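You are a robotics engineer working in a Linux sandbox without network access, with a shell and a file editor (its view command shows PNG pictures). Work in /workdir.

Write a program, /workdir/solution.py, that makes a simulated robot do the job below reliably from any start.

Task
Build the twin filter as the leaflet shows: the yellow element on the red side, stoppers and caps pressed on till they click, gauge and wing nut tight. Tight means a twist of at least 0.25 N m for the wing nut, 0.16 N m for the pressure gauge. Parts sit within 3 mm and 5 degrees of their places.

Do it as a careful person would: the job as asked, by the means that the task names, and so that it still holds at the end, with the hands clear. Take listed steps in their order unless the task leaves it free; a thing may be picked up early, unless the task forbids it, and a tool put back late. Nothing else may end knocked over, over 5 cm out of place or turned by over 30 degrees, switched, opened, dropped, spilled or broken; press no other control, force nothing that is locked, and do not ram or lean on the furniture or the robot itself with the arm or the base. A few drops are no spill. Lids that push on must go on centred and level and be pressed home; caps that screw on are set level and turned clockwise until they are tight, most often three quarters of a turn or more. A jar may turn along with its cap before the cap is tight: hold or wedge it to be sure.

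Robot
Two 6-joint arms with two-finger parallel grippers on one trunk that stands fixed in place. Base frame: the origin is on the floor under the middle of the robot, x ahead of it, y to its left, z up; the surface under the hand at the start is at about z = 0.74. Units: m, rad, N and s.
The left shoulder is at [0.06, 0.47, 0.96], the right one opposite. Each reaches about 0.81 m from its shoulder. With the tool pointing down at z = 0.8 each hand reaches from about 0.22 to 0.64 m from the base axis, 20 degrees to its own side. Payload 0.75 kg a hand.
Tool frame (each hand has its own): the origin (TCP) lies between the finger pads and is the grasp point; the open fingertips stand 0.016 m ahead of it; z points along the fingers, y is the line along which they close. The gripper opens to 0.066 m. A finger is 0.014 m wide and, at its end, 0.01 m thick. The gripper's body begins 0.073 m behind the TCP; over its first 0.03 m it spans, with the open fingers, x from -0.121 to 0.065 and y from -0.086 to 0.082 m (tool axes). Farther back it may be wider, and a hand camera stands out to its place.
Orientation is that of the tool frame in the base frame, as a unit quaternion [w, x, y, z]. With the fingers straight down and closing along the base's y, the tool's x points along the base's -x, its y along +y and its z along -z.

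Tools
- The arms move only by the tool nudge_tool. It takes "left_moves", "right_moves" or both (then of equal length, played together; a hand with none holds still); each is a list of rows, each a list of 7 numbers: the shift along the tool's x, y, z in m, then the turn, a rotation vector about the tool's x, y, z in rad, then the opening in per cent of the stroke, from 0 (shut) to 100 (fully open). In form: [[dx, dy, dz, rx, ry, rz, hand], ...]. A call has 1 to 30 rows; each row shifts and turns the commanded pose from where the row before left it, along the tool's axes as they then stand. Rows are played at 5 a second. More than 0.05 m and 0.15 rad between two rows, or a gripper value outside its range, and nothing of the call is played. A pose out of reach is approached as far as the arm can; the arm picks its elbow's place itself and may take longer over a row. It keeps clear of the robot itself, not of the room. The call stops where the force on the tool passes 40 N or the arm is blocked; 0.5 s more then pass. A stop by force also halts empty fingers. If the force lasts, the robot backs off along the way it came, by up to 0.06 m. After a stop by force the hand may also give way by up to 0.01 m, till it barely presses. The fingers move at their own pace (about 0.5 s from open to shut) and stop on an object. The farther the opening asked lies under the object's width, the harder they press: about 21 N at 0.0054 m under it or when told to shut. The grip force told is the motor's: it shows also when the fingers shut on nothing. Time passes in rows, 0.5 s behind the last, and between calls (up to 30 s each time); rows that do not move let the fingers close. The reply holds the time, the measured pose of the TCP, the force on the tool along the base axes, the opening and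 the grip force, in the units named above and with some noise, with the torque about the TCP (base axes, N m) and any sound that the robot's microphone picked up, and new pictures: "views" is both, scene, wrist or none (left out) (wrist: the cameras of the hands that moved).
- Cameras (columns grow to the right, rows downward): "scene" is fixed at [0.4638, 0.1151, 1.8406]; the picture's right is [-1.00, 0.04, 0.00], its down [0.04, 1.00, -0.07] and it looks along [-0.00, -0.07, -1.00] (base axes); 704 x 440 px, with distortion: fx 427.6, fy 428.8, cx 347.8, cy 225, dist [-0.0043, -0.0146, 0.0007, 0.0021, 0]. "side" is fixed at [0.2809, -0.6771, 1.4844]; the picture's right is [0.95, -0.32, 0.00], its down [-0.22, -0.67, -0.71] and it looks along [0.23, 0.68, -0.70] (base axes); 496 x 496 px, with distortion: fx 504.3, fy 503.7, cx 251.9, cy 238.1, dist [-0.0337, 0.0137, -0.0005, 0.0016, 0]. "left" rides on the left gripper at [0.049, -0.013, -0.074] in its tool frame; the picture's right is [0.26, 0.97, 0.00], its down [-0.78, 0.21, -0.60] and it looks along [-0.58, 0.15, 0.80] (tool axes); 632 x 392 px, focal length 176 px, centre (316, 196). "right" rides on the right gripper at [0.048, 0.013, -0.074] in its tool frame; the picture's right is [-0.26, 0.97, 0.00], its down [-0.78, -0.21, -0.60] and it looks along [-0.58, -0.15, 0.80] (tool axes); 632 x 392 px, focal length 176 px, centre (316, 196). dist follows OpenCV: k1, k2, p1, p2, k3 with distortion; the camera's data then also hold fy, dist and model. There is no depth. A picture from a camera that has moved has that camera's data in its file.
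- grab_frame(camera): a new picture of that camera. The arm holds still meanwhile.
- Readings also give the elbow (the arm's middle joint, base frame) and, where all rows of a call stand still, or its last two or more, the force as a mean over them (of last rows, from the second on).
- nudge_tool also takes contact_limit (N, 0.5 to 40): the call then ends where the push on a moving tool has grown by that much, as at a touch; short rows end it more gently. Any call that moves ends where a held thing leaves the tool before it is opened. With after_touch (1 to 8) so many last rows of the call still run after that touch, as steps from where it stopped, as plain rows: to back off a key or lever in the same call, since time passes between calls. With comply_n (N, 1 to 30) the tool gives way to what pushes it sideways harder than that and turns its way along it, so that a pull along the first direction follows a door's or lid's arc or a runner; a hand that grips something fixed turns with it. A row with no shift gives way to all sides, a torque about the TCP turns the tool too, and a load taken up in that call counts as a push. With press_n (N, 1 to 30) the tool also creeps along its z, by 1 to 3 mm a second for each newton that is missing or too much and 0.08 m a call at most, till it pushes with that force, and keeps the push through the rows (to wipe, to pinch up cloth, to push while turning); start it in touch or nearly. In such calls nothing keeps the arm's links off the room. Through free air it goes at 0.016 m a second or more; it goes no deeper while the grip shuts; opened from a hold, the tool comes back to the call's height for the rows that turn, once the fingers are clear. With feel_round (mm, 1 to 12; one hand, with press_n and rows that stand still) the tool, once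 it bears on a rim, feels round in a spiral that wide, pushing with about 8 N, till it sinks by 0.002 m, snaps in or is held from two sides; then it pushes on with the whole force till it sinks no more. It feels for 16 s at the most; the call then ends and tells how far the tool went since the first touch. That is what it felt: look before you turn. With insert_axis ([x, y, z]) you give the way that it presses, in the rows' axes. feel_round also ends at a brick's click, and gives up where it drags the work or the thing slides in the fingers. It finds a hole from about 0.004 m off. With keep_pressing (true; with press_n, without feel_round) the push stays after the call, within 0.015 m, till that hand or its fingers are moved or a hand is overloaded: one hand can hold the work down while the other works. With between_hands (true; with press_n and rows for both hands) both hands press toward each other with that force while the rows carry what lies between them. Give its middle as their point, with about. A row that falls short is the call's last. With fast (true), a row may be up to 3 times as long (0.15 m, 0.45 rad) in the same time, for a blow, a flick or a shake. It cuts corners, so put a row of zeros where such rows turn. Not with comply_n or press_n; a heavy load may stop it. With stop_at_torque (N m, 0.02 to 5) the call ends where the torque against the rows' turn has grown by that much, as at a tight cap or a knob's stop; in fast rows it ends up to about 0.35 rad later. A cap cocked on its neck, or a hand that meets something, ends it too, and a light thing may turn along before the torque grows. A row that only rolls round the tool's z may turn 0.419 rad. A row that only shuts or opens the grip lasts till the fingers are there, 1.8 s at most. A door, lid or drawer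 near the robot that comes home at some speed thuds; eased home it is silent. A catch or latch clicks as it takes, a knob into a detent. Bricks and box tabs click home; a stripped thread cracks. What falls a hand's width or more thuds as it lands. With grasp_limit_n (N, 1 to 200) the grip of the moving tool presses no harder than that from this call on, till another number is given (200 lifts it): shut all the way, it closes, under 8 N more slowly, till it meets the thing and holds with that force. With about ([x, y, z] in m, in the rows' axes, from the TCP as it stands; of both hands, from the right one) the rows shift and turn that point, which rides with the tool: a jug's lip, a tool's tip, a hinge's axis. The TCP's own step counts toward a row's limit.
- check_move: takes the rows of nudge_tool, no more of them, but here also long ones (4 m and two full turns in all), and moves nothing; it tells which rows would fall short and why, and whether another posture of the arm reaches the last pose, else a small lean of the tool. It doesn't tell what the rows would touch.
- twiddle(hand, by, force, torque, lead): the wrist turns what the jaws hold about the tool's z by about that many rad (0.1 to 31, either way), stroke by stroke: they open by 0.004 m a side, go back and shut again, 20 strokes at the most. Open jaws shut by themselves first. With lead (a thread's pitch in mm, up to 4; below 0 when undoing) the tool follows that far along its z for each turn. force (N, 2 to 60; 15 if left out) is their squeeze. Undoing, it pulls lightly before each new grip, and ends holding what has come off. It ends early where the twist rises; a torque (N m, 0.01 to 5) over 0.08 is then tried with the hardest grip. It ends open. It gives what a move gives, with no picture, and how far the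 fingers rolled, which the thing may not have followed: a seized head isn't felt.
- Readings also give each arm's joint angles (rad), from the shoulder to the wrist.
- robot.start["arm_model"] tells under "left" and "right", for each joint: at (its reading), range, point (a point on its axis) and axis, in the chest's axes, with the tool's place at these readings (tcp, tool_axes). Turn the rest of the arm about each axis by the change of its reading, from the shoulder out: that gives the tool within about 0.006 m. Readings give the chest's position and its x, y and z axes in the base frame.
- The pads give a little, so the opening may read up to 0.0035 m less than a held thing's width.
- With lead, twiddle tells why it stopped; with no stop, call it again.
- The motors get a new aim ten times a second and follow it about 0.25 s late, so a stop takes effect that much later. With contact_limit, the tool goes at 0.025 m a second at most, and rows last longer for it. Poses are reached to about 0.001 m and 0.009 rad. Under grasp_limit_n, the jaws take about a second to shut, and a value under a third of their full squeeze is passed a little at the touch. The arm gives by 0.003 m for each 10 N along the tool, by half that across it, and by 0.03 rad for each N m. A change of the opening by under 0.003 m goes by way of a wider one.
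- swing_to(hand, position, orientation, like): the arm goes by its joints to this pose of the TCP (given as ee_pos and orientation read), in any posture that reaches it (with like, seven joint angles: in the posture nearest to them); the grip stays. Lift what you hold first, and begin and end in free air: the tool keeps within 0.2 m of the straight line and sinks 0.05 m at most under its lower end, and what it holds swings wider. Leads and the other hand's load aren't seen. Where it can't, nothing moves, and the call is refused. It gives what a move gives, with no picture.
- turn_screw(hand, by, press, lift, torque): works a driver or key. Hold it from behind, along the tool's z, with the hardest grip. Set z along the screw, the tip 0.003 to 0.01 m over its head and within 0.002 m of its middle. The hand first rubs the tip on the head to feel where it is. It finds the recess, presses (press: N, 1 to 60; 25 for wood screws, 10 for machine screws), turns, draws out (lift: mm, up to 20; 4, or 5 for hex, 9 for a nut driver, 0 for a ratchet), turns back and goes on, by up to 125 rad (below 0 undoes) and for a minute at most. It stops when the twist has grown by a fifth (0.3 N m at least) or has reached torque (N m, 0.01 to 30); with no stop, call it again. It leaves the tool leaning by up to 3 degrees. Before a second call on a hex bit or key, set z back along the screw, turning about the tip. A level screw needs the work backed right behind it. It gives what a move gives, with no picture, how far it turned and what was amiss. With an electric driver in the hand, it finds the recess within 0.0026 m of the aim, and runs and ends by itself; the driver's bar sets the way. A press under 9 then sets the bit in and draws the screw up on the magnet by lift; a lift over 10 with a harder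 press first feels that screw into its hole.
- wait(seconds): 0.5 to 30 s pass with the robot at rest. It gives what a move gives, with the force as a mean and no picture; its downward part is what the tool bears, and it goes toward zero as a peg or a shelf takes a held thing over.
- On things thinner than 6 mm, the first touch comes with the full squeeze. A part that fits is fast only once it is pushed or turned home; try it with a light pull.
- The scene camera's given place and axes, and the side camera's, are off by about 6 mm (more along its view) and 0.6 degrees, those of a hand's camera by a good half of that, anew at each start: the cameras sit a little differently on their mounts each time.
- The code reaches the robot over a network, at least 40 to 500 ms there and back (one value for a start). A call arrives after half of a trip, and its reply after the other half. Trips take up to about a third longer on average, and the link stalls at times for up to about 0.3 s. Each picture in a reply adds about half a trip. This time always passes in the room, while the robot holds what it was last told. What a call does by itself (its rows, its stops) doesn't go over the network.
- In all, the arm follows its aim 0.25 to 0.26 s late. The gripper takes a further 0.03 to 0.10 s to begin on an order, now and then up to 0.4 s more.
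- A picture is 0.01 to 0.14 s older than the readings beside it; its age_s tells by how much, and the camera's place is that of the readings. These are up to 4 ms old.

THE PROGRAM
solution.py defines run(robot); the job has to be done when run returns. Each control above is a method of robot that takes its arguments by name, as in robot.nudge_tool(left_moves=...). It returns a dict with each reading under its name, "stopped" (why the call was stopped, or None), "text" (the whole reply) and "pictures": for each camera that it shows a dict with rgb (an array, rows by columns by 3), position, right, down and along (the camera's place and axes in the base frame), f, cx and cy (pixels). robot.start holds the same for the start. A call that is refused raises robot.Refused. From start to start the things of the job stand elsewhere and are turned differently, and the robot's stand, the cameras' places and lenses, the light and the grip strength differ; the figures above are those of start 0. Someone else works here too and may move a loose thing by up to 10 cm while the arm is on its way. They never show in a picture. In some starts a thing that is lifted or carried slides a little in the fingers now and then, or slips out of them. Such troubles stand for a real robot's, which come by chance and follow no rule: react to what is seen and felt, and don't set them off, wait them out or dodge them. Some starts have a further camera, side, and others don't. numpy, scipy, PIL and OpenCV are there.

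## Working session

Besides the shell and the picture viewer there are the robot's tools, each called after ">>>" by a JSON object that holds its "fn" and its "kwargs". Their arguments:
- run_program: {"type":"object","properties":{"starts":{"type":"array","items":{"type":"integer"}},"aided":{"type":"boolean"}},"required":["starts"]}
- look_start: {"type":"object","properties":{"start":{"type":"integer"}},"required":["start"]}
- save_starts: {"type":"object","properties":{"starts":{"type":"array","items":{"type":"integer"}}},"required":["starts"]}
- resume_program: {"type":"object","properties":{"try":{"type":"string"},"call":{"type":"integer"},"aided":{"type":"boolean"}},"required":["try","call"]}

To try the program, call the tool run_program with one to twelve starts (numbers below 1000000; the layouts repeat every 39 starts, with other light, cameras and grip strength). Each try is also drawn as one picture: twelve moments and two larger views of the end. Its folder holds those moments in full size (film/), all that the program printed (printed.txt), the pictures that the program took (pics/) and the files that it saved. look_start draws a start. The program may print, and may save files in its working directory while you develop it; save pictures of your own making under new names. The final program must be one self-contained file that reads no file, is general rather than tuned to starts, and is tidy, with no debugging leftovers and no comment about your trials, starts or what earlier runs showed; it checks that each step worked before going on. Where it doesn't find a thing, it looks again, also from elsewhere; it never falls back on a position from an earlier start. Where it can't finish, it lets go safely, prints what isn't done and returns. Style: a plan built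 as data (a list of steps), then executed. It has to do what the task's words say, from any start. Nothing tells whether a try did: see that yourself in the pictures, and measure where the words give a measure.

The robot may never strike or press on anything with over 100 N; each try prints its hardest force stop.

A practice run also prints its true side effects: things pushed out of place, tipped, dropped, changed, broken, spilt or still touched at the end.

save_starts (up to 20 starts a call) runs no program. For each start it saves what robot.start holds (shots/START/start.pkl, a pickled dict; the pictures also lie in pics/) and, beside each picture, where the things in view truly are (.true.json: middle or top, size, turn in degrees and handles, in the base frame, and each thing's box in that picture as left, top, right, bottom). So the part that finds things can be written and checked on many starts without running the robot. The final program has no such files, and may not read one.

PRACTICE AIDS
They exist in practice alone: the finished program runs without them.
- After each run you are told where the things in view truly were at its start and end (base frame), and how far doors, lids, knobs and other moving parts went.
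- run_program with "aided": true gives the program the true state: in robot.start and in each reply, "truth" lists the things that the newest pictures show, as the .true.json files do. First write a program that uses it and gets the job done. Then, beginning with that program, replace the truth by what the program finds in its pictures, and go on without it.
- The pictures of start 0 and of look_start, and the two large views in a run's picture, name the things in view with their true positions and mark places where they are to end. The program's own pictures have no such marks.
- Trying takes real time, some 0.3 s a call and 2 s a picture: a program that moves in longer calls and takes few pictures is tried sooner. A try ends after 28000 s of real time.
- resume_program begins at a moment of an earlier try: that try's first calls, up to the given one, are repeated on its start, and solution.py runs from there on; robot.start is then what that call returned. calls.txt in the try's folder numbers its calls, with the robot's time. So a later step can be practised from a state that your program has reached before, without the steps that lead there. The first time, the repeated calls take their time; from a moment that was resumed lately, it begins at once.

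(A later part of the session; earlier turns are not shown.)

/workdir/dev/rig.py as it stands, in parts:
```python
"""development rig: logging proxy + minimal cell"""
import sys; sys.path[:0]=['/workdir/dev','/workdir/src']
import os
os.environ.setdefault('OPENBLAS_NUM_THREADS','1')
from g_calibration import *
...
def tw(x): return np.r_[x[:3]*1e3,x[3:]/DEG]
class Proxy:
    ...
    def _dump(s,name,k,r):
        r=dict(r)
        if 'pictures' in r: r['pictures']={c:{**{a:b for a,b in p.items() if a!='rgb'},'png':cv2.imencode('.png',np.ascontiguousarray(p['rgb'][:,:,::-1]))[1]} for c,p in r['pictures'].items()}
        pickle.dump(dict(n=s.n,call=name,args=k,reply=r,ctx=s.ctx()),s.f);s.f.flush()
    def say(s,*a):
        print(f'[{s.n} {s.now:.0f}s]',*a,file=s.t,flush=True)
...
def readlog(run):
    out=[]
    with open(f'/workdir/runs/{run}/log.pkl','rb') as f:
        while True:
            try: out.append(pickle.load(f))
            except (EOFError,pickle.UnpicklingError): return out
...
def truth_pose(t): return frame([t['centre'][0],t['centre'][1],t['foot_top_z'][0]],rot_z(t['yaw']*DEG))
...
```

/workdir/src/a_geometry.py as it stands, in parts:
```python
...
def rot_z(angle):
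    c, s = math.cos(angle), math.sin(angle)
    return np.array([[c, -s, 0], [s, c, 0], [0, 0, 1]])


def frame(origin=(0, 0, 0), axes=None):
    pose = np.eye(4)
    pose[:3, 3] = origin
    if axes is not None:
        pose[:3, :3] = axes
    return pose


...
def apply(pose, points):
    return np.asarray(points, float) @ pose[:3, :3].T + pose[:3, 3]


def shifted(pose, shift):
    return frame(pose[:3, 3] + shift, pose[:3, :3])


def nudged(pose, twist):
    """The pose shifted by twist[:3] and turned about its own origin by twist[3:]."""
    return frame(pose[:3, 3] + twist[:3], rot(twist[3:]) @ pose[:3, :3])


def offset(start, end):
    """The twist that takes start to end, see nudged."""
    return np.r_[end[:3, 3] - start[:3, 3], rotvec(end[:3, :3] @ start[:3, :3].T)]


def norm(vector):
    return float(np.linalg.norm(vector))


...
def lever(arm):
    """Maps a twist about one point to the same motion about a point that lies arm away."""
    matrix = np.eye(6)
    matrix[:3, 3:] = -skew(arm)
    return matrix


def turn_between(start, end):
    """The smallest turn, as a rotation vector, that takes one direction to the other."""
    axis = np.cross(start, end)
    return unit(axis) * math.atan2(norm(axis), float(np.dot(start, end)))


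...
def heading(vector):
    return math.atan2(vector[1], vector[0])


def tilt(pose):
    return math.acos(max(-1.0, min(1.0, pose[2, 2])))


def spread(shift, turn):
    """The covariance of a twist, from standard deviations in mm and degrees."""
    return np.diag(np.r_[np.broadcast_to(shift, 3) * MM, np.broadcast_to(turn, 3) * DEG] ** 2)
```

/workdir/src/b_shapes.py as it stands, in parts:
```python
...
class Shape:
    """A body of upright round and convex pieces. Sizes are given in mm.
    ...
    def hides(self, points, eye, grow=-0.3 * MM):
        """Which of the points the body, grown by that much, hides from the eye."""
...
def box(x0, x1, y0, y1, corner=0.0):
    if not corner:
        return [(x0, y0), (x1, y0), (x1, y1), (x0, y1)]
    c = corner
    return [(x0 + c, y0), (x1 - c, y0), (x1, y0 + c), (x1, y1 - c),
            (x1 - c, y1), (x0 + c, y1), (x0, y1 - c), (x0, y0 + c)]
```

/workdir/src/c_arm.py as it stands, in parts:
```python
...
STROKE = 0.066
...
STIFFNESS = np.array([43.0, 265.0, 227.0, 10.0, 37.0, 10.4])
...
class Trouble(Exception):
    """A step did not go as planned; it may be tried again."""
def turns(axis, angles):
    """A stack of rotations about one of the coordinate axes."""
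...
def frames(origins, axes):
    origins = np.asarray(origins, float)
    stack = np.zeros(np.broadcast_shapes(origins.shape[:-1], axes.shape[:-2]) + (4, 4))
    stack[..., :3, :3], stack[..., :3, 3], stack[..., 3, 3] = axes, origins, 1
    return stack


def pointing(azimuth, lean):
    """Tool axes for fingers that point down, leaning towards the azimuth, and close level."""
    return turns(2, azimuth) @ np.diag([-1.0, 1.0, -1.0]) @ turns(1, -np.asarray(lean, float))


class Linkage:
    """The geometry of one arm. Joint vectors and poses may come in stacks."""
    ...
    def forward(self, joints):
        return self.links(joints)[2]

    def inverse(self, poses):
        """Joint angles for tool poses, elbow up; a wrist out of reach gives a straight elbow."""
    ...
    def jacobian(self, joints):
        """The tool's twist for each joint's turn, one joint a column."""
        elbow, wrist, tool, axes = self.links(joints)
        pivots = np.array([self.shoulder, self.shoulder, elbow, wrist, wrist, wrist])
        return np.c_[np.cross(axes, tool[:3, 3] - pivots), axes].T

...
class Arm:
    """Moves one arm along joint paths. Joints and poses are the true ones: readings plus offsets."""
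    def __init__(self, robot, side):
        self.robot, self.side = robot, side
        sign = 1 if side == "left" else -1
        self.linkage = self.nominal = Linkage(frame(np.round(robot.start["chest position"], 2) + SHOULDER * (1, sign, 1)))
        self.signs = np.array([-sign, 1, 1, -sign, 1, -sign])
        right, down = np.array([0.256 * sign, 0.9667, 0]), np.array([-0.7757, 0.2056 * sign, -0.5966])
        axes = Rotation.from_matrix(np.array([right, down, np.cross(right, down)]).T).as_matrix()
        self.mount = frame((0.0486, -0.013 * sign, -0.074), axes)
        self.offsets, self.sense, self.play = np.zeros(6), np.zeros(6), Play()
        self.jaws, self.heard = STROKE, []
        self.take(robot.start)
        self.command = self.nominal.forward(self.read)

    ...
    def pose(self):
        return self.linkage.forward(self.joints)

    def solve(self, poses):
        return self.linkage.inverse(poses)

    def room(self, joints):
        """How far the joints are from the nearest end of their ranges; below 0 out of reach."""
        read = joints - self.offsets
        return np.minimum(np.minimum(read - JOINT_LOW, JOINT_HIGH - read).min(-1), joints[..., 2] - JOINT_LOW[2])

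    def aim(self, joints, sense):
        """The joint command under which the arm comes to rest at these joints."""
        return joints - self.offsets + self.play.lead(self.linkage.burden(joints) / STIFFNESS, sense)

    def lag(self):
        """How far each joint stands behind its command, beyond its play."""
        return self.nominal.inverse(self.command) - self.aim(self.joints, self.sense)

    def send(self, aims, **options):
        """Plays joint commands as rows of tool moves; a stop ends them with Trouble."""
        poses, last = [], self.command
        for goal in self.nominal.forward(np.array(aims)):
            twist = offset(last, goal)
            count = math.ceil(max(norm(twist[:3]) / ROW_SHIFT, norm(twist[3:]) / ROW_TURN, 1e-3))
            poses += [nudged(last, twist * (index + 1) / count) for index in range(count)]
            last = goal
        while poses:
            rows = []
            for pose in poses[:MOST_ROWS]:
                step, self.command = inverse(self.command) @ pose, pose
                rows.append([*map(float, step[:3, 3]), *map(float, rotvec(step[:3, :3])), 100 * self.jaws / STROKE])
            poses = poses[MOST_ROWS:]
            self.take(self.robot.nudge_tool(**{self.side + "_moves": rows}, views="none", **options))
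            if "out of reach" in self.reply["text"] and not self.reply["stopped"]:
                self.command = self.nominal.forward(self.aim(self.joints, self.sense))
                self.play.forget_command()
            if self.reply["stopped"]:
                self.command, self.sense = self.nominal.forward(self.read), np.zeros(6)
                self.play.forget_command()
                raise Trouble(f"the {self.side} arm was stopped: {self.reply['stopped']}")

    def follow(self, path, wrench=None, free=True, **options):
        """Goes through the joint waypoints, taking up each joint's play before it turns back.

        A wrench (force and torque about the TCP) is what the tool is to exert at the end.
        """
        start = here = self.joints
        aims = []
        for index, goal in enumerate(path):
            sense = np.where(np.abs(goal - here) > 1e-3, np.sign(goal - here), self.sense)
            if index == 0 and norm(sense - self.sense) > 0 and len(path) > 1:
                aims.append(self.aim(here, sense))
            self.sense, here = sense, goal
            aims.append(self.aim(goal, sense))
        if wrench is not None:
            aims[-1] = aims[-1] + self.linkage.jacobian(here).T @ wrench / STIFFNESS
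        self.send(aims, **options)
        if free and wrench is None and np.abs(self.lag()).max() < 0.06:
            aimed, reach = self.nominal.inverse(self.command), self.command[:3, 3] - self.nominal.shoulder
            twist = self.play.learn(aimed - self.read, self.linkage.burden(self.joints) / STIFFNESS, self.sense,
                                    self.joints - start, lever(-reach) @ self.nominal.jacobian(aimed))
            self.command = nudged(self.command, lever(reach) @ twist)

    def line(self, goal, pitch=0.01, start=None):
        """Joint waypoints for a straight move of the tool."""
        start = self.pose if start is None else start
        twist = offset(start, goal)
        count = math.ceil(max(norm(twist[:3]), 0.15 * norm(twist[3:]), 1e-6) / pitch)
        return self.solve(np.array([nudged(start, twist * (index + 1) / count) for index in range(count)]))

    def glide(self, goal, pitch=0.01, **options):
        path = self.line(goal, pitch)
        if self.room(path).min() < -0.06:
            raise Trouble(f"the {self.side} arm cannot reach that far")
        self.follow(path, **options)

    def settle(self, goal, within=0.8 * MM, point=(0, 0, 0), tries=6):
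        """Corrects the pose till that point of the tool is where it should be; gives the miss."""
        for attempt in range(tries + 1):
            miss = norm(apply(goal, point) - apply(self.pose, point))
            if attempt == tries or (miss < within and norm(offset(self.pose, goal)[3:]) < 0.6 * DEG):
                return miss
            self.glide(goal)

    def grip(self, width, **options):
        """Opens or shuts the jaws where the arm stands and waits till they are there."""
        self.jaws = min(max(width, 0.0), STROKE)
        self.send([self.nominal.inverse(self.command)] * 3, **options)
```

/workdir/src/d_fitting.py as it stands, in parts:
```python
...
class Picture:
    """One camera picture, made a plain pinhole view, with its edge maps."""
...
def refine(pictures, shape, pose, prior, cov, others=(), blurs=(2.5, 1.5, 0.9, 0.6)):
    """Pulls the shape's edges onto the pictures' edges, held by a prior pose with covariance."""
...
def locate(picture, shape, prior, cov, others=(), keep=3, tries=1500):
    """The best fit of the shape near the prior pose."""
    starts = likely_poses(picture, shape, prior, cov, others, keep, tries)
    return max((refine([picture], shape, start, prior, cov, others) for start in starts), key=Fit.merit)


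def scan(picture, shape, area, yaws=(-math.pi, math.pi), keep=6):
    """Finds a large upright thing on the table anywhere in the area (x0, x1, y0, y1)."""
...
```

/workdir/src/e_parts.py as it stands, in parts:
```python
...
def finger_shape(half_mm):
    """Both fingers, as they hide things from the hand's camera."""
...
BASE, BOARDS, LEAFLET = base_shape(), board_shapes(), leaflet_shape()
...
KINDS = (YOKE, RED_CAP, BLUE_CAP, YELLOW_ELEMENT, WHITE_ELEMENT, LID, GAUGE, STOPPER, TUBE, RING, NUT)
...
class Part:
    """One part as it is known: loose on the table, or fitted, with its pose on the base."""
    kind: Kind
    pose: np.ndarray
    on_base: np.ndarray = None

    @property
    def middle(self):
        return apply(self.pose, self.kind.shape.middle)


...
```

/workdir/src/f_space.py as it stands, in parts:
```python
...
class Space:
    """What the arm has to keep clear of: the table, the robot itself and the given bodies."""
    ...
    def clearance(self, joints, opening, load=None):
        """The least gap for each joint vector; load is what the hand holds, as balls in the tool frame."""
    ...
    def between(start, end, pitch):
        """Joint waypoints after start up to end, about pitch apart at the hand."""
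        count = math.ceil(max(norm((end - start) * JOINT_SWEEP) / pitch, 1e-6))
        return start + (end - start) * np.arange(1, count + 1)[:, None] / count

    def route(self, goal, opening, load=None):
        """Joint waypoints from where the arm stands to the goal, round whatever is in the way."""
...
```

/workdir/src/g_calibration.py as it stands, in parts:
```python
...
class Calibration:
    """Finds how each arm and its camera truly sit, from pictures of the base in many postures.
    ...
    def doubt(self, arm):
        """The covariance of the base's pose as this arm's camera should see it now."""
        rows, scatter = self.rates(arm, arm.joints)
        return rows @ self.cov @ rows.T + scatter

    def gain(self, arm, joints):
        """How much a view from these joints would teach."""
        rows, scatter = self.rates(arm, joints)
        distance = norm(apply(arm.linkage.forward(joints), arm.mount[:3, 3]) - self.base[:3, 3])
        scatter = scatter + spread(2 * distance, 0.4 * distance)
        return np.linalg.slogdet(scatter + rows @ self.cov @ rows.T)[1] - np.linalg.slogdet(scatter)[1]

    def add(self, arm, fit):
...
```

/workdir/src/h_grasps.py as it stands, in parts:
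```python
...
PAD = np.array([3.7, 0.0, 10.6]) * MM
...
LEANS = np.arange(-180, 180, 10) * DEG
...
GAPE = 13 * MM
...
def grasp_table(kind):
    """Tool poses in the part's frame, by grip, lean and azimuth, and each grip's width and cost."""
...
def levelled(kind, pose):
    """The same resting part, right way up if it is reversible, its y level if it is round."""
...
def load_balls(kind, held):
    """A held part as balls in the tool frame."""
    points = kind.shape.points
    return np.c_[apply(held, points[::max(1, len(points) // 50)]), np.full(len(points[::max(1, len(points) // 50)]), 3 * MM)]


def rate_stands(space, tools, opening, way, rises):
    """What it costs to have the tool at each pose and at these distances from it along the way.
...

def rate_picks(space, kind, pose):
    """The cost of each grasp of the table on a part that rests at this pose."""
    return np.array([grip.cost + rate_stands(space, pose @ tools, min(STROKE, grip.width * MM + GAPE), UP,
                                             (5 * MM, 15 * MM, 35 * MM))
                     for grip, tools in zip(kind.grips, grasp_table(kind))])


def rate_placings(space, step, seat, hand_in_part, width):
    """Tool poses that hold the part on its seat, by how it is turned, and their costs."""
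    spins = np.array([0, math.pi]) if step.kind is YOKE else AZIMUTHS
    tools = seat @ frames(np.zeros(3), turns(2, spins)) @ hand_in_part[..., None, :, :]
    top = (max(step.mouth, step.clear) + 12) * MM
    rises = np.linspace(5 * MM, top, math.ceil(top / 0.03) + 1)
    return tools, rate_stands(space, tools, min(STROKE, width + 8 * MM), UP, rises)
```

```bash
cd /workdir; python3 - <<'E'
p='src/c_arm.py';s=open(p).read()
s=s.replace('''        self.jaws, self.heard = STROKE, []
''','''        self.jaws, self.heard = STROKE, []
        self.part = self.held = None
''')
s=s.replace('''    def send(self, aims, **options):''','''    def send(self, aims, views="none", **options):''')
s=s.replace('''rows}, views="none", **options))''','''rows}, views=views, **options))''')
s=s.replace('''    def grip(self, width, **options):
        """Opens or shuts the jaws where the arm stands and waits till they are there."""
        self.jaws = min(max(width, 0.0), STROKE)
        self.send([self.nominal.inverse(self.command)] * 3, **options)''','''    def stay(self, rows=1, **options):
        self.send([self.nominal.inverse(self.command)] * rows, **options)

    def grip(self, width, **options):
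        """Opens or shuts the jaws where the arm stands and waits till they are there."""
        self.jaws = min(max(width, 0.0), STROKE)
        self.stay(3, **options)''')
open(p,'w').write(s)
p='src/e_parts.py';s=open(p).read()
s=s.replace('''    pose: np.ndarray
    on_base''','''    pose: np.ndarray
    cov: np.ndarray = None
    on_base''')
open(p,'w').write(s)
E
cat > src/i_cell.py <<'E'
from h_grasps import *  #dev


# ---------------------------------------------------------------- the work place

PARKED = np.array([0.6, -0.6, 1.9, 0, 1.75, 0])
CLUTTER = Shape(slabs=[(box(150, 900, -900, 900), 700, 935)], pitch=300)


def upright(pose):
    return frame((*pose[:2, 3], TABLE), rot_z(heading(pose[:3, 0])))


def turned_cov(pose, cov):
    """A twist covariance given along the pose's axes, along the base axes."""
    axes = np.kron(np.eye(2), pose[:3, :3])
    return axes @ cov @ axes.T


class Cell:
    """What the robot knows of its work place, and the moves and looks that keep it up to date."""

    def __init__(self, robot):
        self.robot = robot
        self.arms = [Arm(robot, side) for side in SIDES]
        self.base, self.calibration, self.fixtures, self.parts = None, None, [], []

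    def other(self, arm):
        return self.arms[1 - self.arms.index(arm)]

    def bodies(self, skip=()):
        parts = [part for part in self.parts if part not in skip and all(part is not arm.part for arm in self.arms)]
        return [(BASE, self.base)] + self.fixtures + [(part.kind.shape, part.pose) for part in parts]

    def space(self, arm, skip=()):
        return Space(arm, self.other(arm), self.bodies(skip))

    def move_base(self, pose):
        self.base = upright(pose)
        for part in self.parts:
            if part.on_base is not None:
                part.pose = self.base @ part.on_base

    def go(self, arm, joints):
        load = load_balls(arm.part.kind, arm.held) if arm.part else None
        arm.follow(self.space(arm).route(joints, max(arm.opening, arm.jaws), load))

    def parked(self, arm):
        return PARKED * (-arm.signs[0], 1, 1, 1, 1, 1)

    def park(self, arm):
        if np.abs(arm.joints - self.parked(arm)).max() > 0.1:
            self.go(arm, self.parked(arm))

    def look(self, arm):
        """A picture from the hand's camera, placed by the calibration."""
        arm.stay(views="wrist")
        picture = Picture(arm.reply["pictures"][arm.side])
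        picture.pose = arm.pose @ arm.mount
        picture.screens = [(finger_shape(round(arm.opening * 500)), arm.pose)]
        return picture

    def screens(self, picture, shape, pose, arm=None):
        """The known bodies that may hide some of this one in the picture."""
        eye = picture.pose[:3, 3]
        bodies = self.bodies() + ([(arm.part.kind.shape, arm.pose @ arm.held)] if arm and arm.part else [])
        way, found = apply(pose, shape.middle) - eye, list(picture.screens)
        for other, other_pose in bodies:
            towards = apply(other_pose, other.middle) - eye
            angles = np.arcsin(np.clip([shape.reach / norm(way), other.reach / norm(towards)], 0, 1))
            itself = other is shape and norm(way - towards) < 0.6 * shape.reach
            if not itself and norm(turn_between(way, towards)) < angles.sum():
                found.append((other, other_pose))
        return found

    def calibrate(self, arm, count=8):
        """Shows the base to the hand's camera in the postures that teach the most."""
        calibration, rng, base = self.calibration, np.random.default_rng(0), self.base
        origins = np.c_[base[:2, 3] + rng.uniform(-0.3, 0.3, (1500, 2)), rng.uniform(0.97, 1.06, 1500)]
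        azimuths, rolls = rng.uniform(-math.pi, math.pi, (2, 1500))
        stands = arm.solve(frames(origins, pointing(azimuths, rng.uniform(0, 55 * DEG, 1500)) @ turns(2, rolls)))
        stands = stands[(arm.room(stands) > 0.1) & (np.abs(stands[:, 3]) < 1.3)]
        stands = stands[self.space(arm).clearance(stands, STROKE) > 0.02]
        marks = apply(base, np.array([(x, y, 25) for x in (-100, 0, 100) for y in (-50, 50)]) * MM)
        stands = [joints for joints in stands if self.sees(arm, joints, marks).sum() >= len(marks) - 1]
        taken = 0
        for attempt in range(min(2 * count, len(stands))):
            merits = [calibration.gain(arm, joints) - 0.6 * np.abs(joints - arm.joints).max() for joints in stands]
            self.go(arm, stands.pop(int(np.argmax(merits))))
            picture = self.look(arm)
            cov = 1.5 * calibration.doubt(arm) + spread(2, 0.4)
            fit = locate(picture, BASE, calibration.base, cov, picture.screens, tries=4000 if taken < 3 else 800)
            fit = refine([picture], BASE, fit.pose, fit.pose, spread(20, 5), picture.screens, (0.9, 0.6))
            self.robot.say(arm.side, 'cal score %.2f %d' % (fit.score, fit.count), tw(offset(calibration.base, fit.pose)))  #dev
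            if fit.score > 0.42:
                calibration.add(arm, fit)
                taken += 1
            if taken == count:
                return
        raise Trouble(f"the {arm.side} hand's camera does not see the base well enough")

    @staticmethod
    def sees(arm, joints, points):
        """Which of the points the hand's camera would see past its open fingers."""
        local = apply(inverse(arm.linkage.forward(joints)), points)
        seen = apply(inverse(arm.mount), local)
        inside = (np.abs(seen[:, :2]) < (1.5, 0.95) * seen[:, 2:]).all(1) & (seen[:, 2] > 0.05)
        return inside & ~finger_shape(33).hides(local, arm.mount[:3, 3])

    def survey(self):
        """Finds the base and the fixtures from above and calibrates both arms on the base."""
        for arm in self.arms:
            arm.follow(Space.between(arm.joints, self.parked(arm), 0.04))
        picture = Picture(self.robot.grab_frame(camera="scene")["pictures"]["scene"])
        if "side" in self.robot.start["pictures"]: self.robot.grab_frame(camera="side")  #dev
        seen = scan(picture, BASE, (0.24, 0.66, -0.36, 0.36)).pose
        facing = (-120 * DEG, -60 * DEG)
        fixtures = [(shape, scan(picture, shape, area, facing, 4).pose) for shape, area in (
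            (LEAFLET, (0.54, 0.88, -0.3, 0.3)), (BOARDS[0], (0.24, 0.56, 0.08, 0.48)), (BOARDS[1], (0.24, 0.56, -0.48, -0.08)))]
        self.base = upright(seen)
        self.fixtures = [(LEAFLET, upright(fixtures[0][1])), (CLUTTER, np.eye(4))]
        self.calibration = Calibration(self.arms, self.base)
        for arm in self.arms:
            self.calibrate(arm)
            self.park(arm)
        self.base = self.calibration.base
        self.fixtures = [(shape, upright(self.base @ inverse(seen) @ pose)) for shape, pose in fixtures]
E
cat > dev/rig2.py <<'E'
"""development rig for the real Cell"""
import sys; sys.path[:0]=['/workdir/dev','/workdir/src']
import os
os.environ.setdefault('OPENBLAS_NUM_THREADS','1')
import builtins,pickle,time,traceback
import numpy as np
builtins.tw=lambda x:np.r_[x[:3]*1e3,x[3:]*180/np.pi]
from rig import Proxy,readlog,unpack,truth_pose
from i_cell import *
K={k.name:k for k in KINDS}
def attach(cell):
    r=cell.robot;cell.tag=''
    r.ctx=lambda:dict(tag=cell.tag,base=cell.base,**{a.side:dict(read=a.read,off=a.offsets,mount=a.mount,root=a.linkage.root,cmd=a.command,sense=a.sense,op=a.opening,jaws=a.jaws,held=a.held,part=a.part and cell.parts.index(a.part),play=(a.play.terms.copy(),a.play.cov.copy())) for a in cell.arms},parts=[(p.kind.name,p.pose,p.cov,p.on_base) for p in cell.parts])
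def save_state(cell,path):
    idx=lambda s:0 if s is LEAFLET else 1+BOARDS.index(s)
    c=cell.calibration
    pickle.dump(dict(fix=[(idx(s),T) for s,T in cell.fixtures],cal=(c.first,c.values,c.cov,[(cell.arms.index(v[0]),*v[1:]) for v in c.views])),open(path,'wb'))
def restore(cell,run,n):
    """state of the cell as it was when call n+1 of that run was about to be made"""
    L=None
    with open(f'/workdir/runs/{run}/log.pkl','rb') as f:
        while True:
            e=pickle.load(f)
            if e['n']==n: break
    x=e['ctx'];S=pickle.load(open(f'/workdir/runs/{run}/state.pkl','rb'))
    cell.fixtures=[((LEAFLET,*BOARDS)[i],T) for i,T in S['fix']];cell.base=x['base']
    c=cell.calibration=Calibration(cell.arms,S['cal'][0]);c.values,c.cov=S['cal'][1:3];c.views=[(cell.arms[v[0]],*v[1:]) for v in S['cal'][3]]
    cell.parts=[Part(K[k],*r) for k,*r in x['parts']]
    for a in cell.arms:
        d=x[a.side];a.offsets,a.mount,a.linkage,a.command,a.sense,a.jaws,a.held=d['off'],d['mount'],Linkage(d['root']),d['cmd'],d['sense'],d['jaws'],d['held']
        a.part=None if d['part'] is None else cell.parts[d['part']];a.play.terms,a.play.cov=d['play']
def truth_parts(cell):
    T=cell.robot.truth;fix=cell.base@inverse(truth_pose(T[0]));fix=frame(cell.base[:3,3]-truth_pose(T[0])[:3,3])
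    for t in T[1:]:
        k=K[t['name']];P=truth_pose(t);cov=spread((4,4,.8),(.4,.4,.1 if k.round else 3))
        if t['tilt']: P=frame(np.array(t['centre'])-UP*k.height*MM/2,P[:3,:3]);cov=spread(3,(t['tilt'],t['tilt'],.1 if k.round else 3))
        cell.parts.append(Part(k,fix@P,cov))
def rel_truth(cell,kind,place):
    """true centre of the nearest part of that kind, on the base, less its final place (mm)"""
    T=cell.robot.truth;b=[t for t in T if t['name']=='filter base']
    if b: cell._tb=b[0]
    B=truth_pose(cell._tb);c=[(apply(inverse(B),t['centre'])*1e3-np.array(place)-(0,0,kind.height/2),t) for t in T if t['name']==kind.name]
    if not c: return 'not in view'
    d,t=min(c,key=lambda x:norm(x[0]));return f"true {d.round(1)} tilt {t['tilt']} yaw {t['yaw']} base {cell._tb['centre'][:2]} {cell._tb['yaw']}"
E
sed -n 1,200p /workdir/runs/008_start3/calls.txt | head -5
```

```text
1 6.8 s nudge_tool
2 7.9 s nudge_tool
3 14.2 s nudge_tool
4 14.4 s grab_frame
5 14.7 s grab_frame
```

```bash
cd /workdir; python3 - <<'E'
p='src/c_arm.py';s=open(p).read()
s=s.replace('''            aims.append(self.aim(goal, sense))
        if wrench is not None:
            aims[-1] = aims[-1] + self.linkage.jacobian(here).T @ wrench / STIFFNESS
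''','''            aims.append(self.aim(goal, sense))
            if wrench is not None:
                aims[-1] += self.linkage.jacobian(goal).T @ wrench / STIFFNESS
''')
s=s.replace("is what the tool is to exert at the end.","is what the tool is to exert meanwhile.")
open(p,'w').write(s)
p='src/h_grasps.py';s=open(p).read()
s=s.replace('''def rate_picks(space, kind, pose):
    """The cost of each grasp of the table on a part that rests at this pose."""
    return np.array([grip.cost + rate_stands(space, pose @ tools, min(STROKE, grip.width * MM + GAPE), UP,
                                             (5 * MM, 15 * MM, 35 * MM))
                     for grip, tools in zip(kind.grips, grasp_table(kind))])''','''def gape(grip):
    return min(STROKE, grip.width * MM + GAPE)


def rate_picks(space, kind, pose):
    """The cost of each grasp of the table on a part that rests at this pose."""
    costs = []
    for grip, tools in zip(kind.grips, grasp_table(kind)):
        top = (kind.height - grip.tips + 20) * MM
        costs.append(grip.cost + rate_stands(space, pose @ tools, gape(grip), UP, (5 * MM, top / 2, top)))
    return np.array(costs)''')
open(p,'w').write(s)
E
cat > dev/probe1.py <<'E'
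from rig2 import *
HELD=spread((1.5,.6,1.5),(1.2,3,1.2))
class W:
    def __init__(s,cell): s.cell=cell;s.say=cell.robot.say
    def choose(s,step):
        c=s.cell;seat=c.base@frame(np.array(step.place)*MM);res=[]
        for a in c.arms:
            o=c.other(a);keep=o.read;o.read=c.parked(o)-o.offsets;S=c.space(a);o.read=keep
            pl=np.array([rate_placings(S,step,seat,tb[:,0],g.width*MM)[1].min(-1) for g,tb in zip(step.kind.grips,grasp_table(step.kind))])
            for p in c.parts:
                if p.kind is step.kind and p.on_base is None:
                    p.pose=levelled(p.kind,p.pose);res.append(((rate_picks(S,p.kind,p.pose).min(-1)+pl).min(),a,p,pl))
        return min(res,key=lambda r:r[0])
    def best(s,arm,part,wanted,stay):
        k=part.kind;costs=rate_picks(s.cell.space(arm),k,part.pose)+wanted[...,None];tools=part.pose@grasp_table(k)
        if stay: costs=costs+2*np.linalg.norm(tools[...,:3,:3]-arm.pose[:3,:3],axis=(-1,-2))
        i=np.unravel_index(costs.argmin(),costs.shape)
        if not np.isfinite(costs[i]): raise Trouble('no grasp')
        s.say('  grasp',i[0],'lean %.0f az %d cost %.1f'%(LEANS[i[1]]/DEG,i[2],costs[i]));return k.grips[i[0]],tools[i]
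    def reach(s,arm,pose):
        c=s.cell;path=arm.line(pose);load=load_balls(arm.part.kind,arm.held) if arm.part else None
        if len(path)<12 and arm.room(path).min()>-.03 and c.space(arm).clearance(path,max(arm.opening,arm.jaws),load).min()>2*MM: arm.follow(path[::-3][::-1])
        else: c.go(arm,arm.solve(pose))
    def sight(s,arm,part):
        c=s.cell;pic=c.look(arm);k=part.kind;cov=part.cov+spread((1.2,1.2,.3),(.2,.2,.1))
        f=locate(pic,k.shape,part.pose,cov,c.screens(pic,k.shape,part.pose),tries=1200)
        s.say('  sight %.2f %d'%(f.score,f.count),tw(offset(part.pose,f.pose)),'sd',np.sqrt(np.diag(f.cov))[:3]*1e3)
        if f.score<.25: raise Trouble('part not seen')
        part.pose,part.cov=f.pose,f.cov+spread(.4,.15)
    def pick(s,arm,part,wanted):
        c=s.cell;k=part.kind
        for stage,rise in enumerate((.04,.008)):
            grip,tool=s.best(arm,part,wanted,stage>0);arm.jaws=gape(grip);over=(k.height-grip.tips)*MM
            for r in np.linspace(rise,min(rise,.018),3):
                q=arm.solve(shifted(tool,UP*(over+r)))
                if arm.room(q)>0 and c.space(arm).clearance(q[None],arm.jaws)[0]>3*MM: break
            s.reach(arm,shifted(tool,UP*(over+r)));s.sight(arm,part)
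        grip,tool=s.best(arm,part,wanted,True);arm.jaws=gape(grip)
        s.reach(arm,shifted(tool,UP*(over+.004)));m1=arm.settle(shifted(tool,UP*(over+.004)),1.5*MM,PAD,3)
        arm.glide(shifted(tool,UP*2*MM),free=False);e1=tw(offset(tool,arm.pose));arm.glide(tool,free=False)
        s.say('  at grasp miss %.1f'%(m1*1e3),e1,tw(offset(tool,arm.pose)))
        arm.grip(0,grasp_limit_n=200);arm.stay(2)
        plan=inverse(tool)@part.pose;got=inverse(arm.pose)@part.pose;at=frame(PAD)@inverse(frame())
        x=offset(frame(PAD),got@inverse(plan)@frame(PAD))*(1,0,1,0,1,0);arm.held=nudged(frame(PAD),x)@frame(-PAD)@plan;arm.part=part
        s.say('  gripped %.1f force %.1f'%(arm.opening*1e3,arm.reply[arm.side+'_grasp_force']))
        arm.glide(shifted(arm.pose,UP*.03));s.see_held(arm,c.look(arm))
        if arm.opening<grip.width*MM-.006: arm.part=None;raise Trouble('missed')
    def see_held(s,arm,pic):
        k=arm.part.kind;P=arm.pose@arm.held;L=lever(arm.held[:3,3]-PAD);cov=turned_cov(arm.pose,L@HELD@L.T)
        f=locate(pic,k.shape,P,cov,pic.screens,tries=800);new=inverse(arm.pose)@f.pose
        s.say('  held %.2f %d'%(f.score,f.count),tw(offset(arm.held,new)),'sd',np.sqrt(np.diag(f.cov))[:3]*1e3,'op %.1f'%(arm.opening*1e3));arm.held=new
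    def see_seat(s,arm,step):
        c=s.cell;pic=c.look(arm);s.see_held(arm,pic)
        f=locate(pic,BASE,c.base,c.calibration.doubt(arm)+spread((2,2,.3),(.1,.1,.8)),c.screens(pic,BASE,c.base,arm),tries=600)
        s.say('  base %.2f %d'%(f.score,f.count),tw(offset(c.base,f.pose)),'sd',np.sqrt(np.diag(f.cov))[:3]*1e3);c.move_base(f.pose)
        seat=f.pose@frame(np.array(step.place)*MM)
        if step.onto:
            o=min([p for p in c.parts if p.kind is step.onto and p.on_base is not None],key=lambda p:norm(p.pose[:2,3]-seat[:2,3]),default=None)
            if o:
                P=f.pose@o.on_base;g=locate(pic,o.kind.shape,P,spread((1,1,.7),(.8,.8,.1)),c.screens(pic,o.kind.shape,P,arm),tries=400)
                new=g.pose@inverse(P)@seat;s.say('  onto %.2f %d'%(g.score,g.count),tw(offset(seat,new)));seat=new
        return seat
    def goal(s,arm,seat,h):
        now=arm.pose@arm.held
        if arm.part.kind is YOKE: R=max((seat[:3,:3],seat[:3,:3]@rot_z(math.pi)),key=lambda R:R[:,0]@now[:3,0])
        else: R=rot(turn_between(now[:3,2],seat[:3,2]))@now[:3,:3]
        return frame(apply(seat,UP*h),R)@inverse(arm.held)
    def where(s,arm,seat):
        P=inverse(seat)@arm.pose@arm.held;return np.r_[P[:3,3]*1e3,tilt(P)/DEG]
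    def log(s,arm,seat,step,what):
        w=np.linalg.solve(arm.linkage.jacobian(arm.joints).T,arm.lag()*STIFFNESS)
        s.say('   ',what,'at',s.where(arm,seat).round(1),'lag',(arm.lag()*1e3).round(),'w',w[:3].round(),w[3:].round(2),'op %.1f'%(arm.opening*1e3),rel_truth(s.cell,step.kind,step.place))
    def bring(s,arm,step):
        c=s.cell;seat=c.base@frame(np.array(step.place)*MM)
        tools,costs=rate_placings(c.space(arm),step,seat,inverse(arm.held),arm.opening)
        if not np.isfinite(costs.min()): raise Trouble('no placing')
        j=costs.argmin()
        if step.way=='screw': j=s.stroke(arm,tools,costs)[0]
        top=max(step.mouth,step.clear)*MM;c.go(arm,arm.solve(shifted(tools[j],UP*(top+.012))))
        seat=s.see_seat(arm,step)
        if step.clear:
            arm.settle(s.goal(arm,seat,top+.005),2*MM,arm.held[:3,3],3);arm.glide(s.goal(arm,seat,step.mouth*MM+.008));seat=s.see_seat(arm,step)
        for _ in range(2):
            m=arm.settle(s.goal(arm,seat,step.mouth*MM+.004),.6*MM,arm.held[:3,3],4);seat=s.see_seat(arm,step);s.log(arm,seat,step,'hover')
            if norm(s.where(arm,seat)[:2])<.8: break
        return seat
    def stroke(s,arm,tools,costs):
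        """start index and number of 15 deg steps of the longest clockwise run"""
        Q=arm.solve(tools);n=len(Q);best=(0,0)
        for j in range(n):
            m=0
            while np.isfinite(costs[j]) and m<13 and np.isfinite(costs[(j-m-1)%n]) and np.abs(Q[(j-m)%n]-Q[(j-m-1)%n]).max()<.6: m+=1
            if m>best[1]: best=(j,m)
        return best
    def push(s,arm,F,goal):
        r=(goal@arm.held)[:3,3]-goal[:3,3];f=-UP*F;return np.r_[f,np.cross(r,f)]
    def lower(s,arm,step,seat):
        for h in np.arange(step.mouth+1,-4,-3):
            arm.glide(s.goal(arm,seat,h*MM),free=False);s.log(arm,seat,step,'to %.0f'%h)
            if s.where(arm,seat)[2]>h+3.5: break
        return s.where(arm,seat)[2]
    def release(s,arm,step,seat):
        c=s.cell;part=arm.part;arm.follow([arm.joints],free=False);P=inverse(seat)@arm.pose@arm.held
        arm.grip(arm.opening+10*MM);s.log(arm,seat,step,'released');arm.part=None
        part.on_base=frame(np.array(step.place)*MM,rot_z(heading(P[:3,0])));part.pose=c.base@part.on_base
        arm.glide(shifted(arm.pose,UP*.03));c.look(arm);s.say('  DONE',step.name,rel_truth(c,step.kind,step.place))
    def do(s,step):
        c=s.cell;c.tag=step.name;cost,arm,part,pl=s.choose(step);s.say('STEP',step.name,arm.side,'%.1f'%cost)
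        if not np.isfinite(cost): raise Trouble('not direct')
        c.park(c.other(arm));s.pick(arm,part,pl);seat=s.bring(arm,step);h=s.lower(arm,step,seat)
        if step.way=='press':
            n=len(arm.heard)
            for F in (5,10,15,20,25,30):
                g=s.goal(arm,seat,s.where(arm,seat)[2]*MM);arm.follow([arm.solve(g)],wrench=s.push(arm,F,g));s.log(arm,seat,step,'F %d'%F)
                if 'click' in arm.reply['text']: break
        if step.way=='screw': s.screw(arm,step,seat)
        s.release(arm,step,seat)
    def screw(s,arm,step,seat,strokes=8):
        c=s.cell;part=arm.part
        for n in range(strokes):
            g=s.goal(arm,seat,s.where(arm,seat)[2]*MM);S=c.space(arm)
            tools=np.array([seat@frame(axes=rot_z(-a))@inverse(seat)@g for a in np.arange(37)*5*DEG]);Q=arm.solve(tools)
            ok=(arm.room(Q)>-.02)&(S.clearance(Q,arm.opening+.012)>1*MM)&(np.abs(np.diff(Q,axis=0,prepend=Q[:1])).max(1)<.3);m=len(ok) if ok.all() else ok.argmin()
            s.say('  stroke',n,(m-1)*5,'deg');tight=False
            for i in range(0,m,4):
                arm.follow(Q[max(0,i-3):i+1],wrench=s.push(arm,4,g));behind=offset(tools[i],arm.pose)[5]/DEG
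                s.log(arm,seat,step,'turn %d behind %.1f tq %.2f'%(i*5,behind,arm.reply[arm.side+'_ft_torque'][2]))
                if behind>6: tight=True;break
            if tight or n==strokes-1: return
            arm.follow([arm.joints],free=False);arm.grip(arm.opening+12*MM);arm.follow(Q[:i+1][::-2] if i%2==0 else Q[:i+1][::-1]);arm.settle(g,1*MM,PAD,2);arm.grip(0);arm.stay(2)
def main(robot,steps):
    cell=Cell(Proxy(robot));attach(cell);cell.survey();save_state(cell,'state.pkl');truth_parts(cell);w=W(cell)
    cell.robot.say('base vs truth',tw(offset(truth_pose(cell.robot.start['truth'][0]),cell.base)))
    for st in steps:
        try: w.do(st)
        except Trouble as e:
            w.say('TROUBLE',e);print(st.name,e)
            for a in cell.arms:
                if a.part: print('holding');return
E
cat > solution.py <<'E'
import sys; sys.path.insert(0,'/workdir/dev')
from probe1 import *
def run(robot):
    k=int(os.getcwd().split('start')[-1])
    main(robot,PLAN[:1] if k in (26,) else PLAN[1:])
E
cat > tmp/fake.py <<'E'
"""offline smoke test with a kinematic fake robot that replays one picture"""
E
python3 -c "
import sys; sys.path.insert(0,'dev')
import probe1"
```

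```text
(no output)
```

>>> {"fn": "run_program", "kwargs": {"starts": [26,25,33], "aided": true}}

```text
start 26: the program ran to its end; ended at 359 s after 169 calls; force stops 0; side effects: none; picture: runs/009_start26/film.png
truly, at the start (base frame, m): filter base middle [0.331, 0.036, 0.832], turned -102.0 degrees; seal ring middle [0.445, 0.35, 0.742], turned -13.0 degrees; yellow filter element middle [0.222, 0.284, 0.777], turned -171.0 degrees; polished tube middle [0.458, 0.266, 0.797], turned -115.0 degrees; tube lid middle [0.618, -0.025, 0.755], turned 102.0 degrees; seal ring middle [0.368, 0.439, 0.742], turned 176.0 degrees; white filter element middle [0.554, 0.263, 0.777], turned 120.0 degrees; polished tube middle [0.593, -0.123, 0.797], turned -140.0 degrees; tube lid middle [0.625, -0.302, 0.755], turned 93.0 degrees; blue yoke middle [0.416, -0.225, 0.753], turned 1.0 degrees; green stopper middle [0.517, 0.363, 0.753], turned -93.0 degrees; red port cap middle [0.488, 0.053, 0.749], turned -81.0 degrees; green stopper middle [0.469, 0.121, 0.753], turned -81.0 degrees; blue port cap middle [0.463, -0.109, 0.749], turned -94.0 degrees; wing nut middle [0.461, -0.334, 0.753], turned 77.0 degrees; pressure gauge middle [0.502, -0.004, 0.757], turned 111.0 degrees
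truly, at the end (base frame, m): filter base middle [0.332, 0.039, 0.832], turned -101.0 degrees; seal ring middle [0.445, 0.35, 0.742], turned -13.0 degrees; yellow filter element middle [0.222, 0.284, 0.777], turned -171.0 degrees; polished tube middle [0.458, 0.266, 0.797], turned -115.0 degrees; tube lid middle [0.618, -0.025, 0.755], turned 102.0 degrees; seal ring middle [0.368, 0.439, 0.742], turned 176.0 degrees; white filter element middle [0.554, 0.263, 0.777], turned 120.0 degrees; polished tube middle [0.593, -0.123, 0.797], turned -140.0 degrees; tube lid middle [0.625, -0.302, 0.755], turned 93.0 degrees; blue yoke middle [0.416, -0.225, 0.753], turned 1.0 degrees; green stopper middle [0.517, 0.363, 0.753], turned -93.0 degrees; red port cap middle [0.488, 0.053, 0.749], turned -81.0 degrees; green stopper middle [0.469, 0.121, 0.753], turned -81.0 degrees; blue port cap middle [0.463, -0.109, 0.749], turned -94.0 degrees; wing nut middle [0.461, -0.334, 0.753], turned 77.0 degrees; pressure gauge middle [0.296, 0.046, 0.793], turned 48.0 degrees

start 25: the program ran to its end; ended at 227 s after 116 calls; force stops 1, the hardest at 40 N; side effects: fu base is still touched; fu blue cap is still touched; picture: runs/009_start25/film.png
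truly, at the start (base frame, m): filter base middle [0.37, 0.05, 0.832], turned -90.0 degrees; seal ring middle [0.527, 0.267, 0.742], turned -1.0 degrees; yellow filter element middle [0.308, 0.437, 0.777], turned 163.0 degrees; polished tube middle [0.55, -0.083, 0.797], turned -87.0 degrees; tube lid middle [0.466, -0.187, 0.755], turned -137.0 degrees; seal ring middle [0.246, 0.244, 0.748], turned -11.0 degrees; white filter element middle [0.53, 0.187, 0.777], turned -138.0 degrees; polished tube middle [0.527, 0.097, 0.797], turned 57.0 degrees; tube lid middle [0.567, -0.224, 0.755], turned 168.0 degrees; blue yoke middle [0.367, -0.316, 0.756], turned 87.0 degrees; green stopper middle [0.336, 0.342, 0.762], turned -18.0 degrees; red port cap middle [0.537, -0.29, 0.749], turned 135.0 degrees; green stopper middle [0.452, 0.276, 0.753], turned 120.0 degrees; blue port cap middle [0.509, 0.01, 0.749], turned -158.0 degrees; wing nut middle [0.251, -0.037, 0.753], turned -156.0 degrees; pressure gauge middle [0.304, -0.25, 0.766], turned 138.0 degrees
truly, at the end (base frame, m): filter base middle [0.375, 0.039, 0.832], turned -85.0 degrees; seal ring middle [0.527, 0.267, 0.742], turned -1.0 degrees; yellow filter element middle [0.308, 0.437, 0.777], turned 163.0 degrees; polished tube middle [0.55, -0.083, 0.797], turned -87.0 degrees; tube lid middle [0.466, -0.187, 0.755], turned -137.0 degrees; seal ring middle [0.246, 0.244, 0.748], turned -11.0 degrees; white filter element middle [0.53, 0.187, 0.777], turned -138.0 degrees; polished tube middle [0.527, 0.097, 0.797], turned 57.0 degrees; tube lid middle [0.567, -0.224, 0.755], turned 168.0 degrees; blue yoke middle [0.367, -0.316, 0.756], turned 87.0 degrees; green stopper middle [0.336, 0.342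, 0.762], turned -18.0 degrees; red port cap middle [0.332, 0.118, 0.783], turned 80.0 degrees; green stopper middle [0.452, 0.276, 0.753], turned 120.0 degrees; blue port cap middle [0.345, -0.045, 0.782], turned -30.0 degrees; wing nut middle [0.251, -0.037, 0.753], turned -156.0 degrees; pressure gauge middle [0.304, -0.25, 0.766], turned 138.0 degrees
press the blue cap on the blue port the right arm was stopped: stopped in row 1 (right hand): the force on the tool passed its limit at 40 N (the readings are from after the stop); the commanded pose is now the measured one
holding

start 33: the program ran to its end; ended at 267 s after 146 calls; force stops 0; side effects: fu seal1 is still touched; picture: runs/009_start33/film.png
truly, at the start (base frame, m): filter base middle [0.359, 0.043, 0.832], turned 96.0 degrees; seal ring middle [0.479, 0.403, 0.742], turned -90.0 degrees; yellow filter element middle [0.354, 0.461, 0.777], turned -178.0 degrees; polished tube middle [0.635, 0.169, 0.797], turned -33.0 degrees; tube lid middle [0.548, -0.27, 0.755], turned -36.0 degrees; seal ring middle [0.337, 0.309, 0.756], turned -61.0 degrees; white filter element middle [0.301, 0.441, 0.777], turned -93.0 degrees; polished tube middle [0.608, 0.039, 0.797], turned -22.0 degrees; tube lid middle [0.647, -0.285, 0.755], turned 173.0 degrees; blue yoke middle [0.483, -0.195, 0.751], turned -7.0 degrees; green stopper middle [0.581, 0.284, 0.753], turned -116.0 degrees; red port cap middle [0.51, -0.025, 0.749], turned 151.0 degrees; green stopper middle [0.251, 0.343, 0.753], turned -19.0 degrees; blue port cap middle [0.503, 0.075, 0.749], turned 53.0 degrees; wing nut middle [0.504, -0.096, 0.753], turned -31.0 degrees; pressure gauge middle [0.645, -0.139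, 0.757], turned -120.0 degrees
truly, at the end (base frame, m): filter base middle [0.356, 0.043, 0.832], turned 95.0 degrees; seal ring middle [0.479, 0.403, 0.742], turned -90.0 degrees; yellow filter element middle [0.354, 0.461, 0.777], turned -178.0 degrees; polished tube middle [0.635, 0.169, 0.797], turned -33.0 degrees; tube lid middle [0.548, -0.27, 0.755], turned -36.0 degrees; seal ring middle [0.339, 0.306, 0.788], turned -60.0 degrees; white filter element middle [0.301, 0.441, 0.777], turned -93.0 degrees; polished tube middle [0.608, 0.039, 0.797], turned -22.0 degrees; tube lid middle [0.647, -0.285, 0.755], turned 173.0 degrees; blue yoke middle [0.483, -0.195, 0.751], turned -7.0 degrees; green stopper middle [0.581, 0.284, 0.753], turned -116.0 degrees; red port cap middle [0.4, -0.035, 0.782], turned 152.0 degrees; green stopper middle [0.251, 0.343, 0.753], turned -19.0 degrees; blue port cap middle [0.384, 0.128, 0.782], turned 32.0 degrees; wing nut middle [0.504, -0.096, 0.753], turned -31.0 degrees; pressure gauge middle [0.645, -0.139, 0.757], turned -120.0 degrees
lay a seal ring on the red side no placing
holding
```

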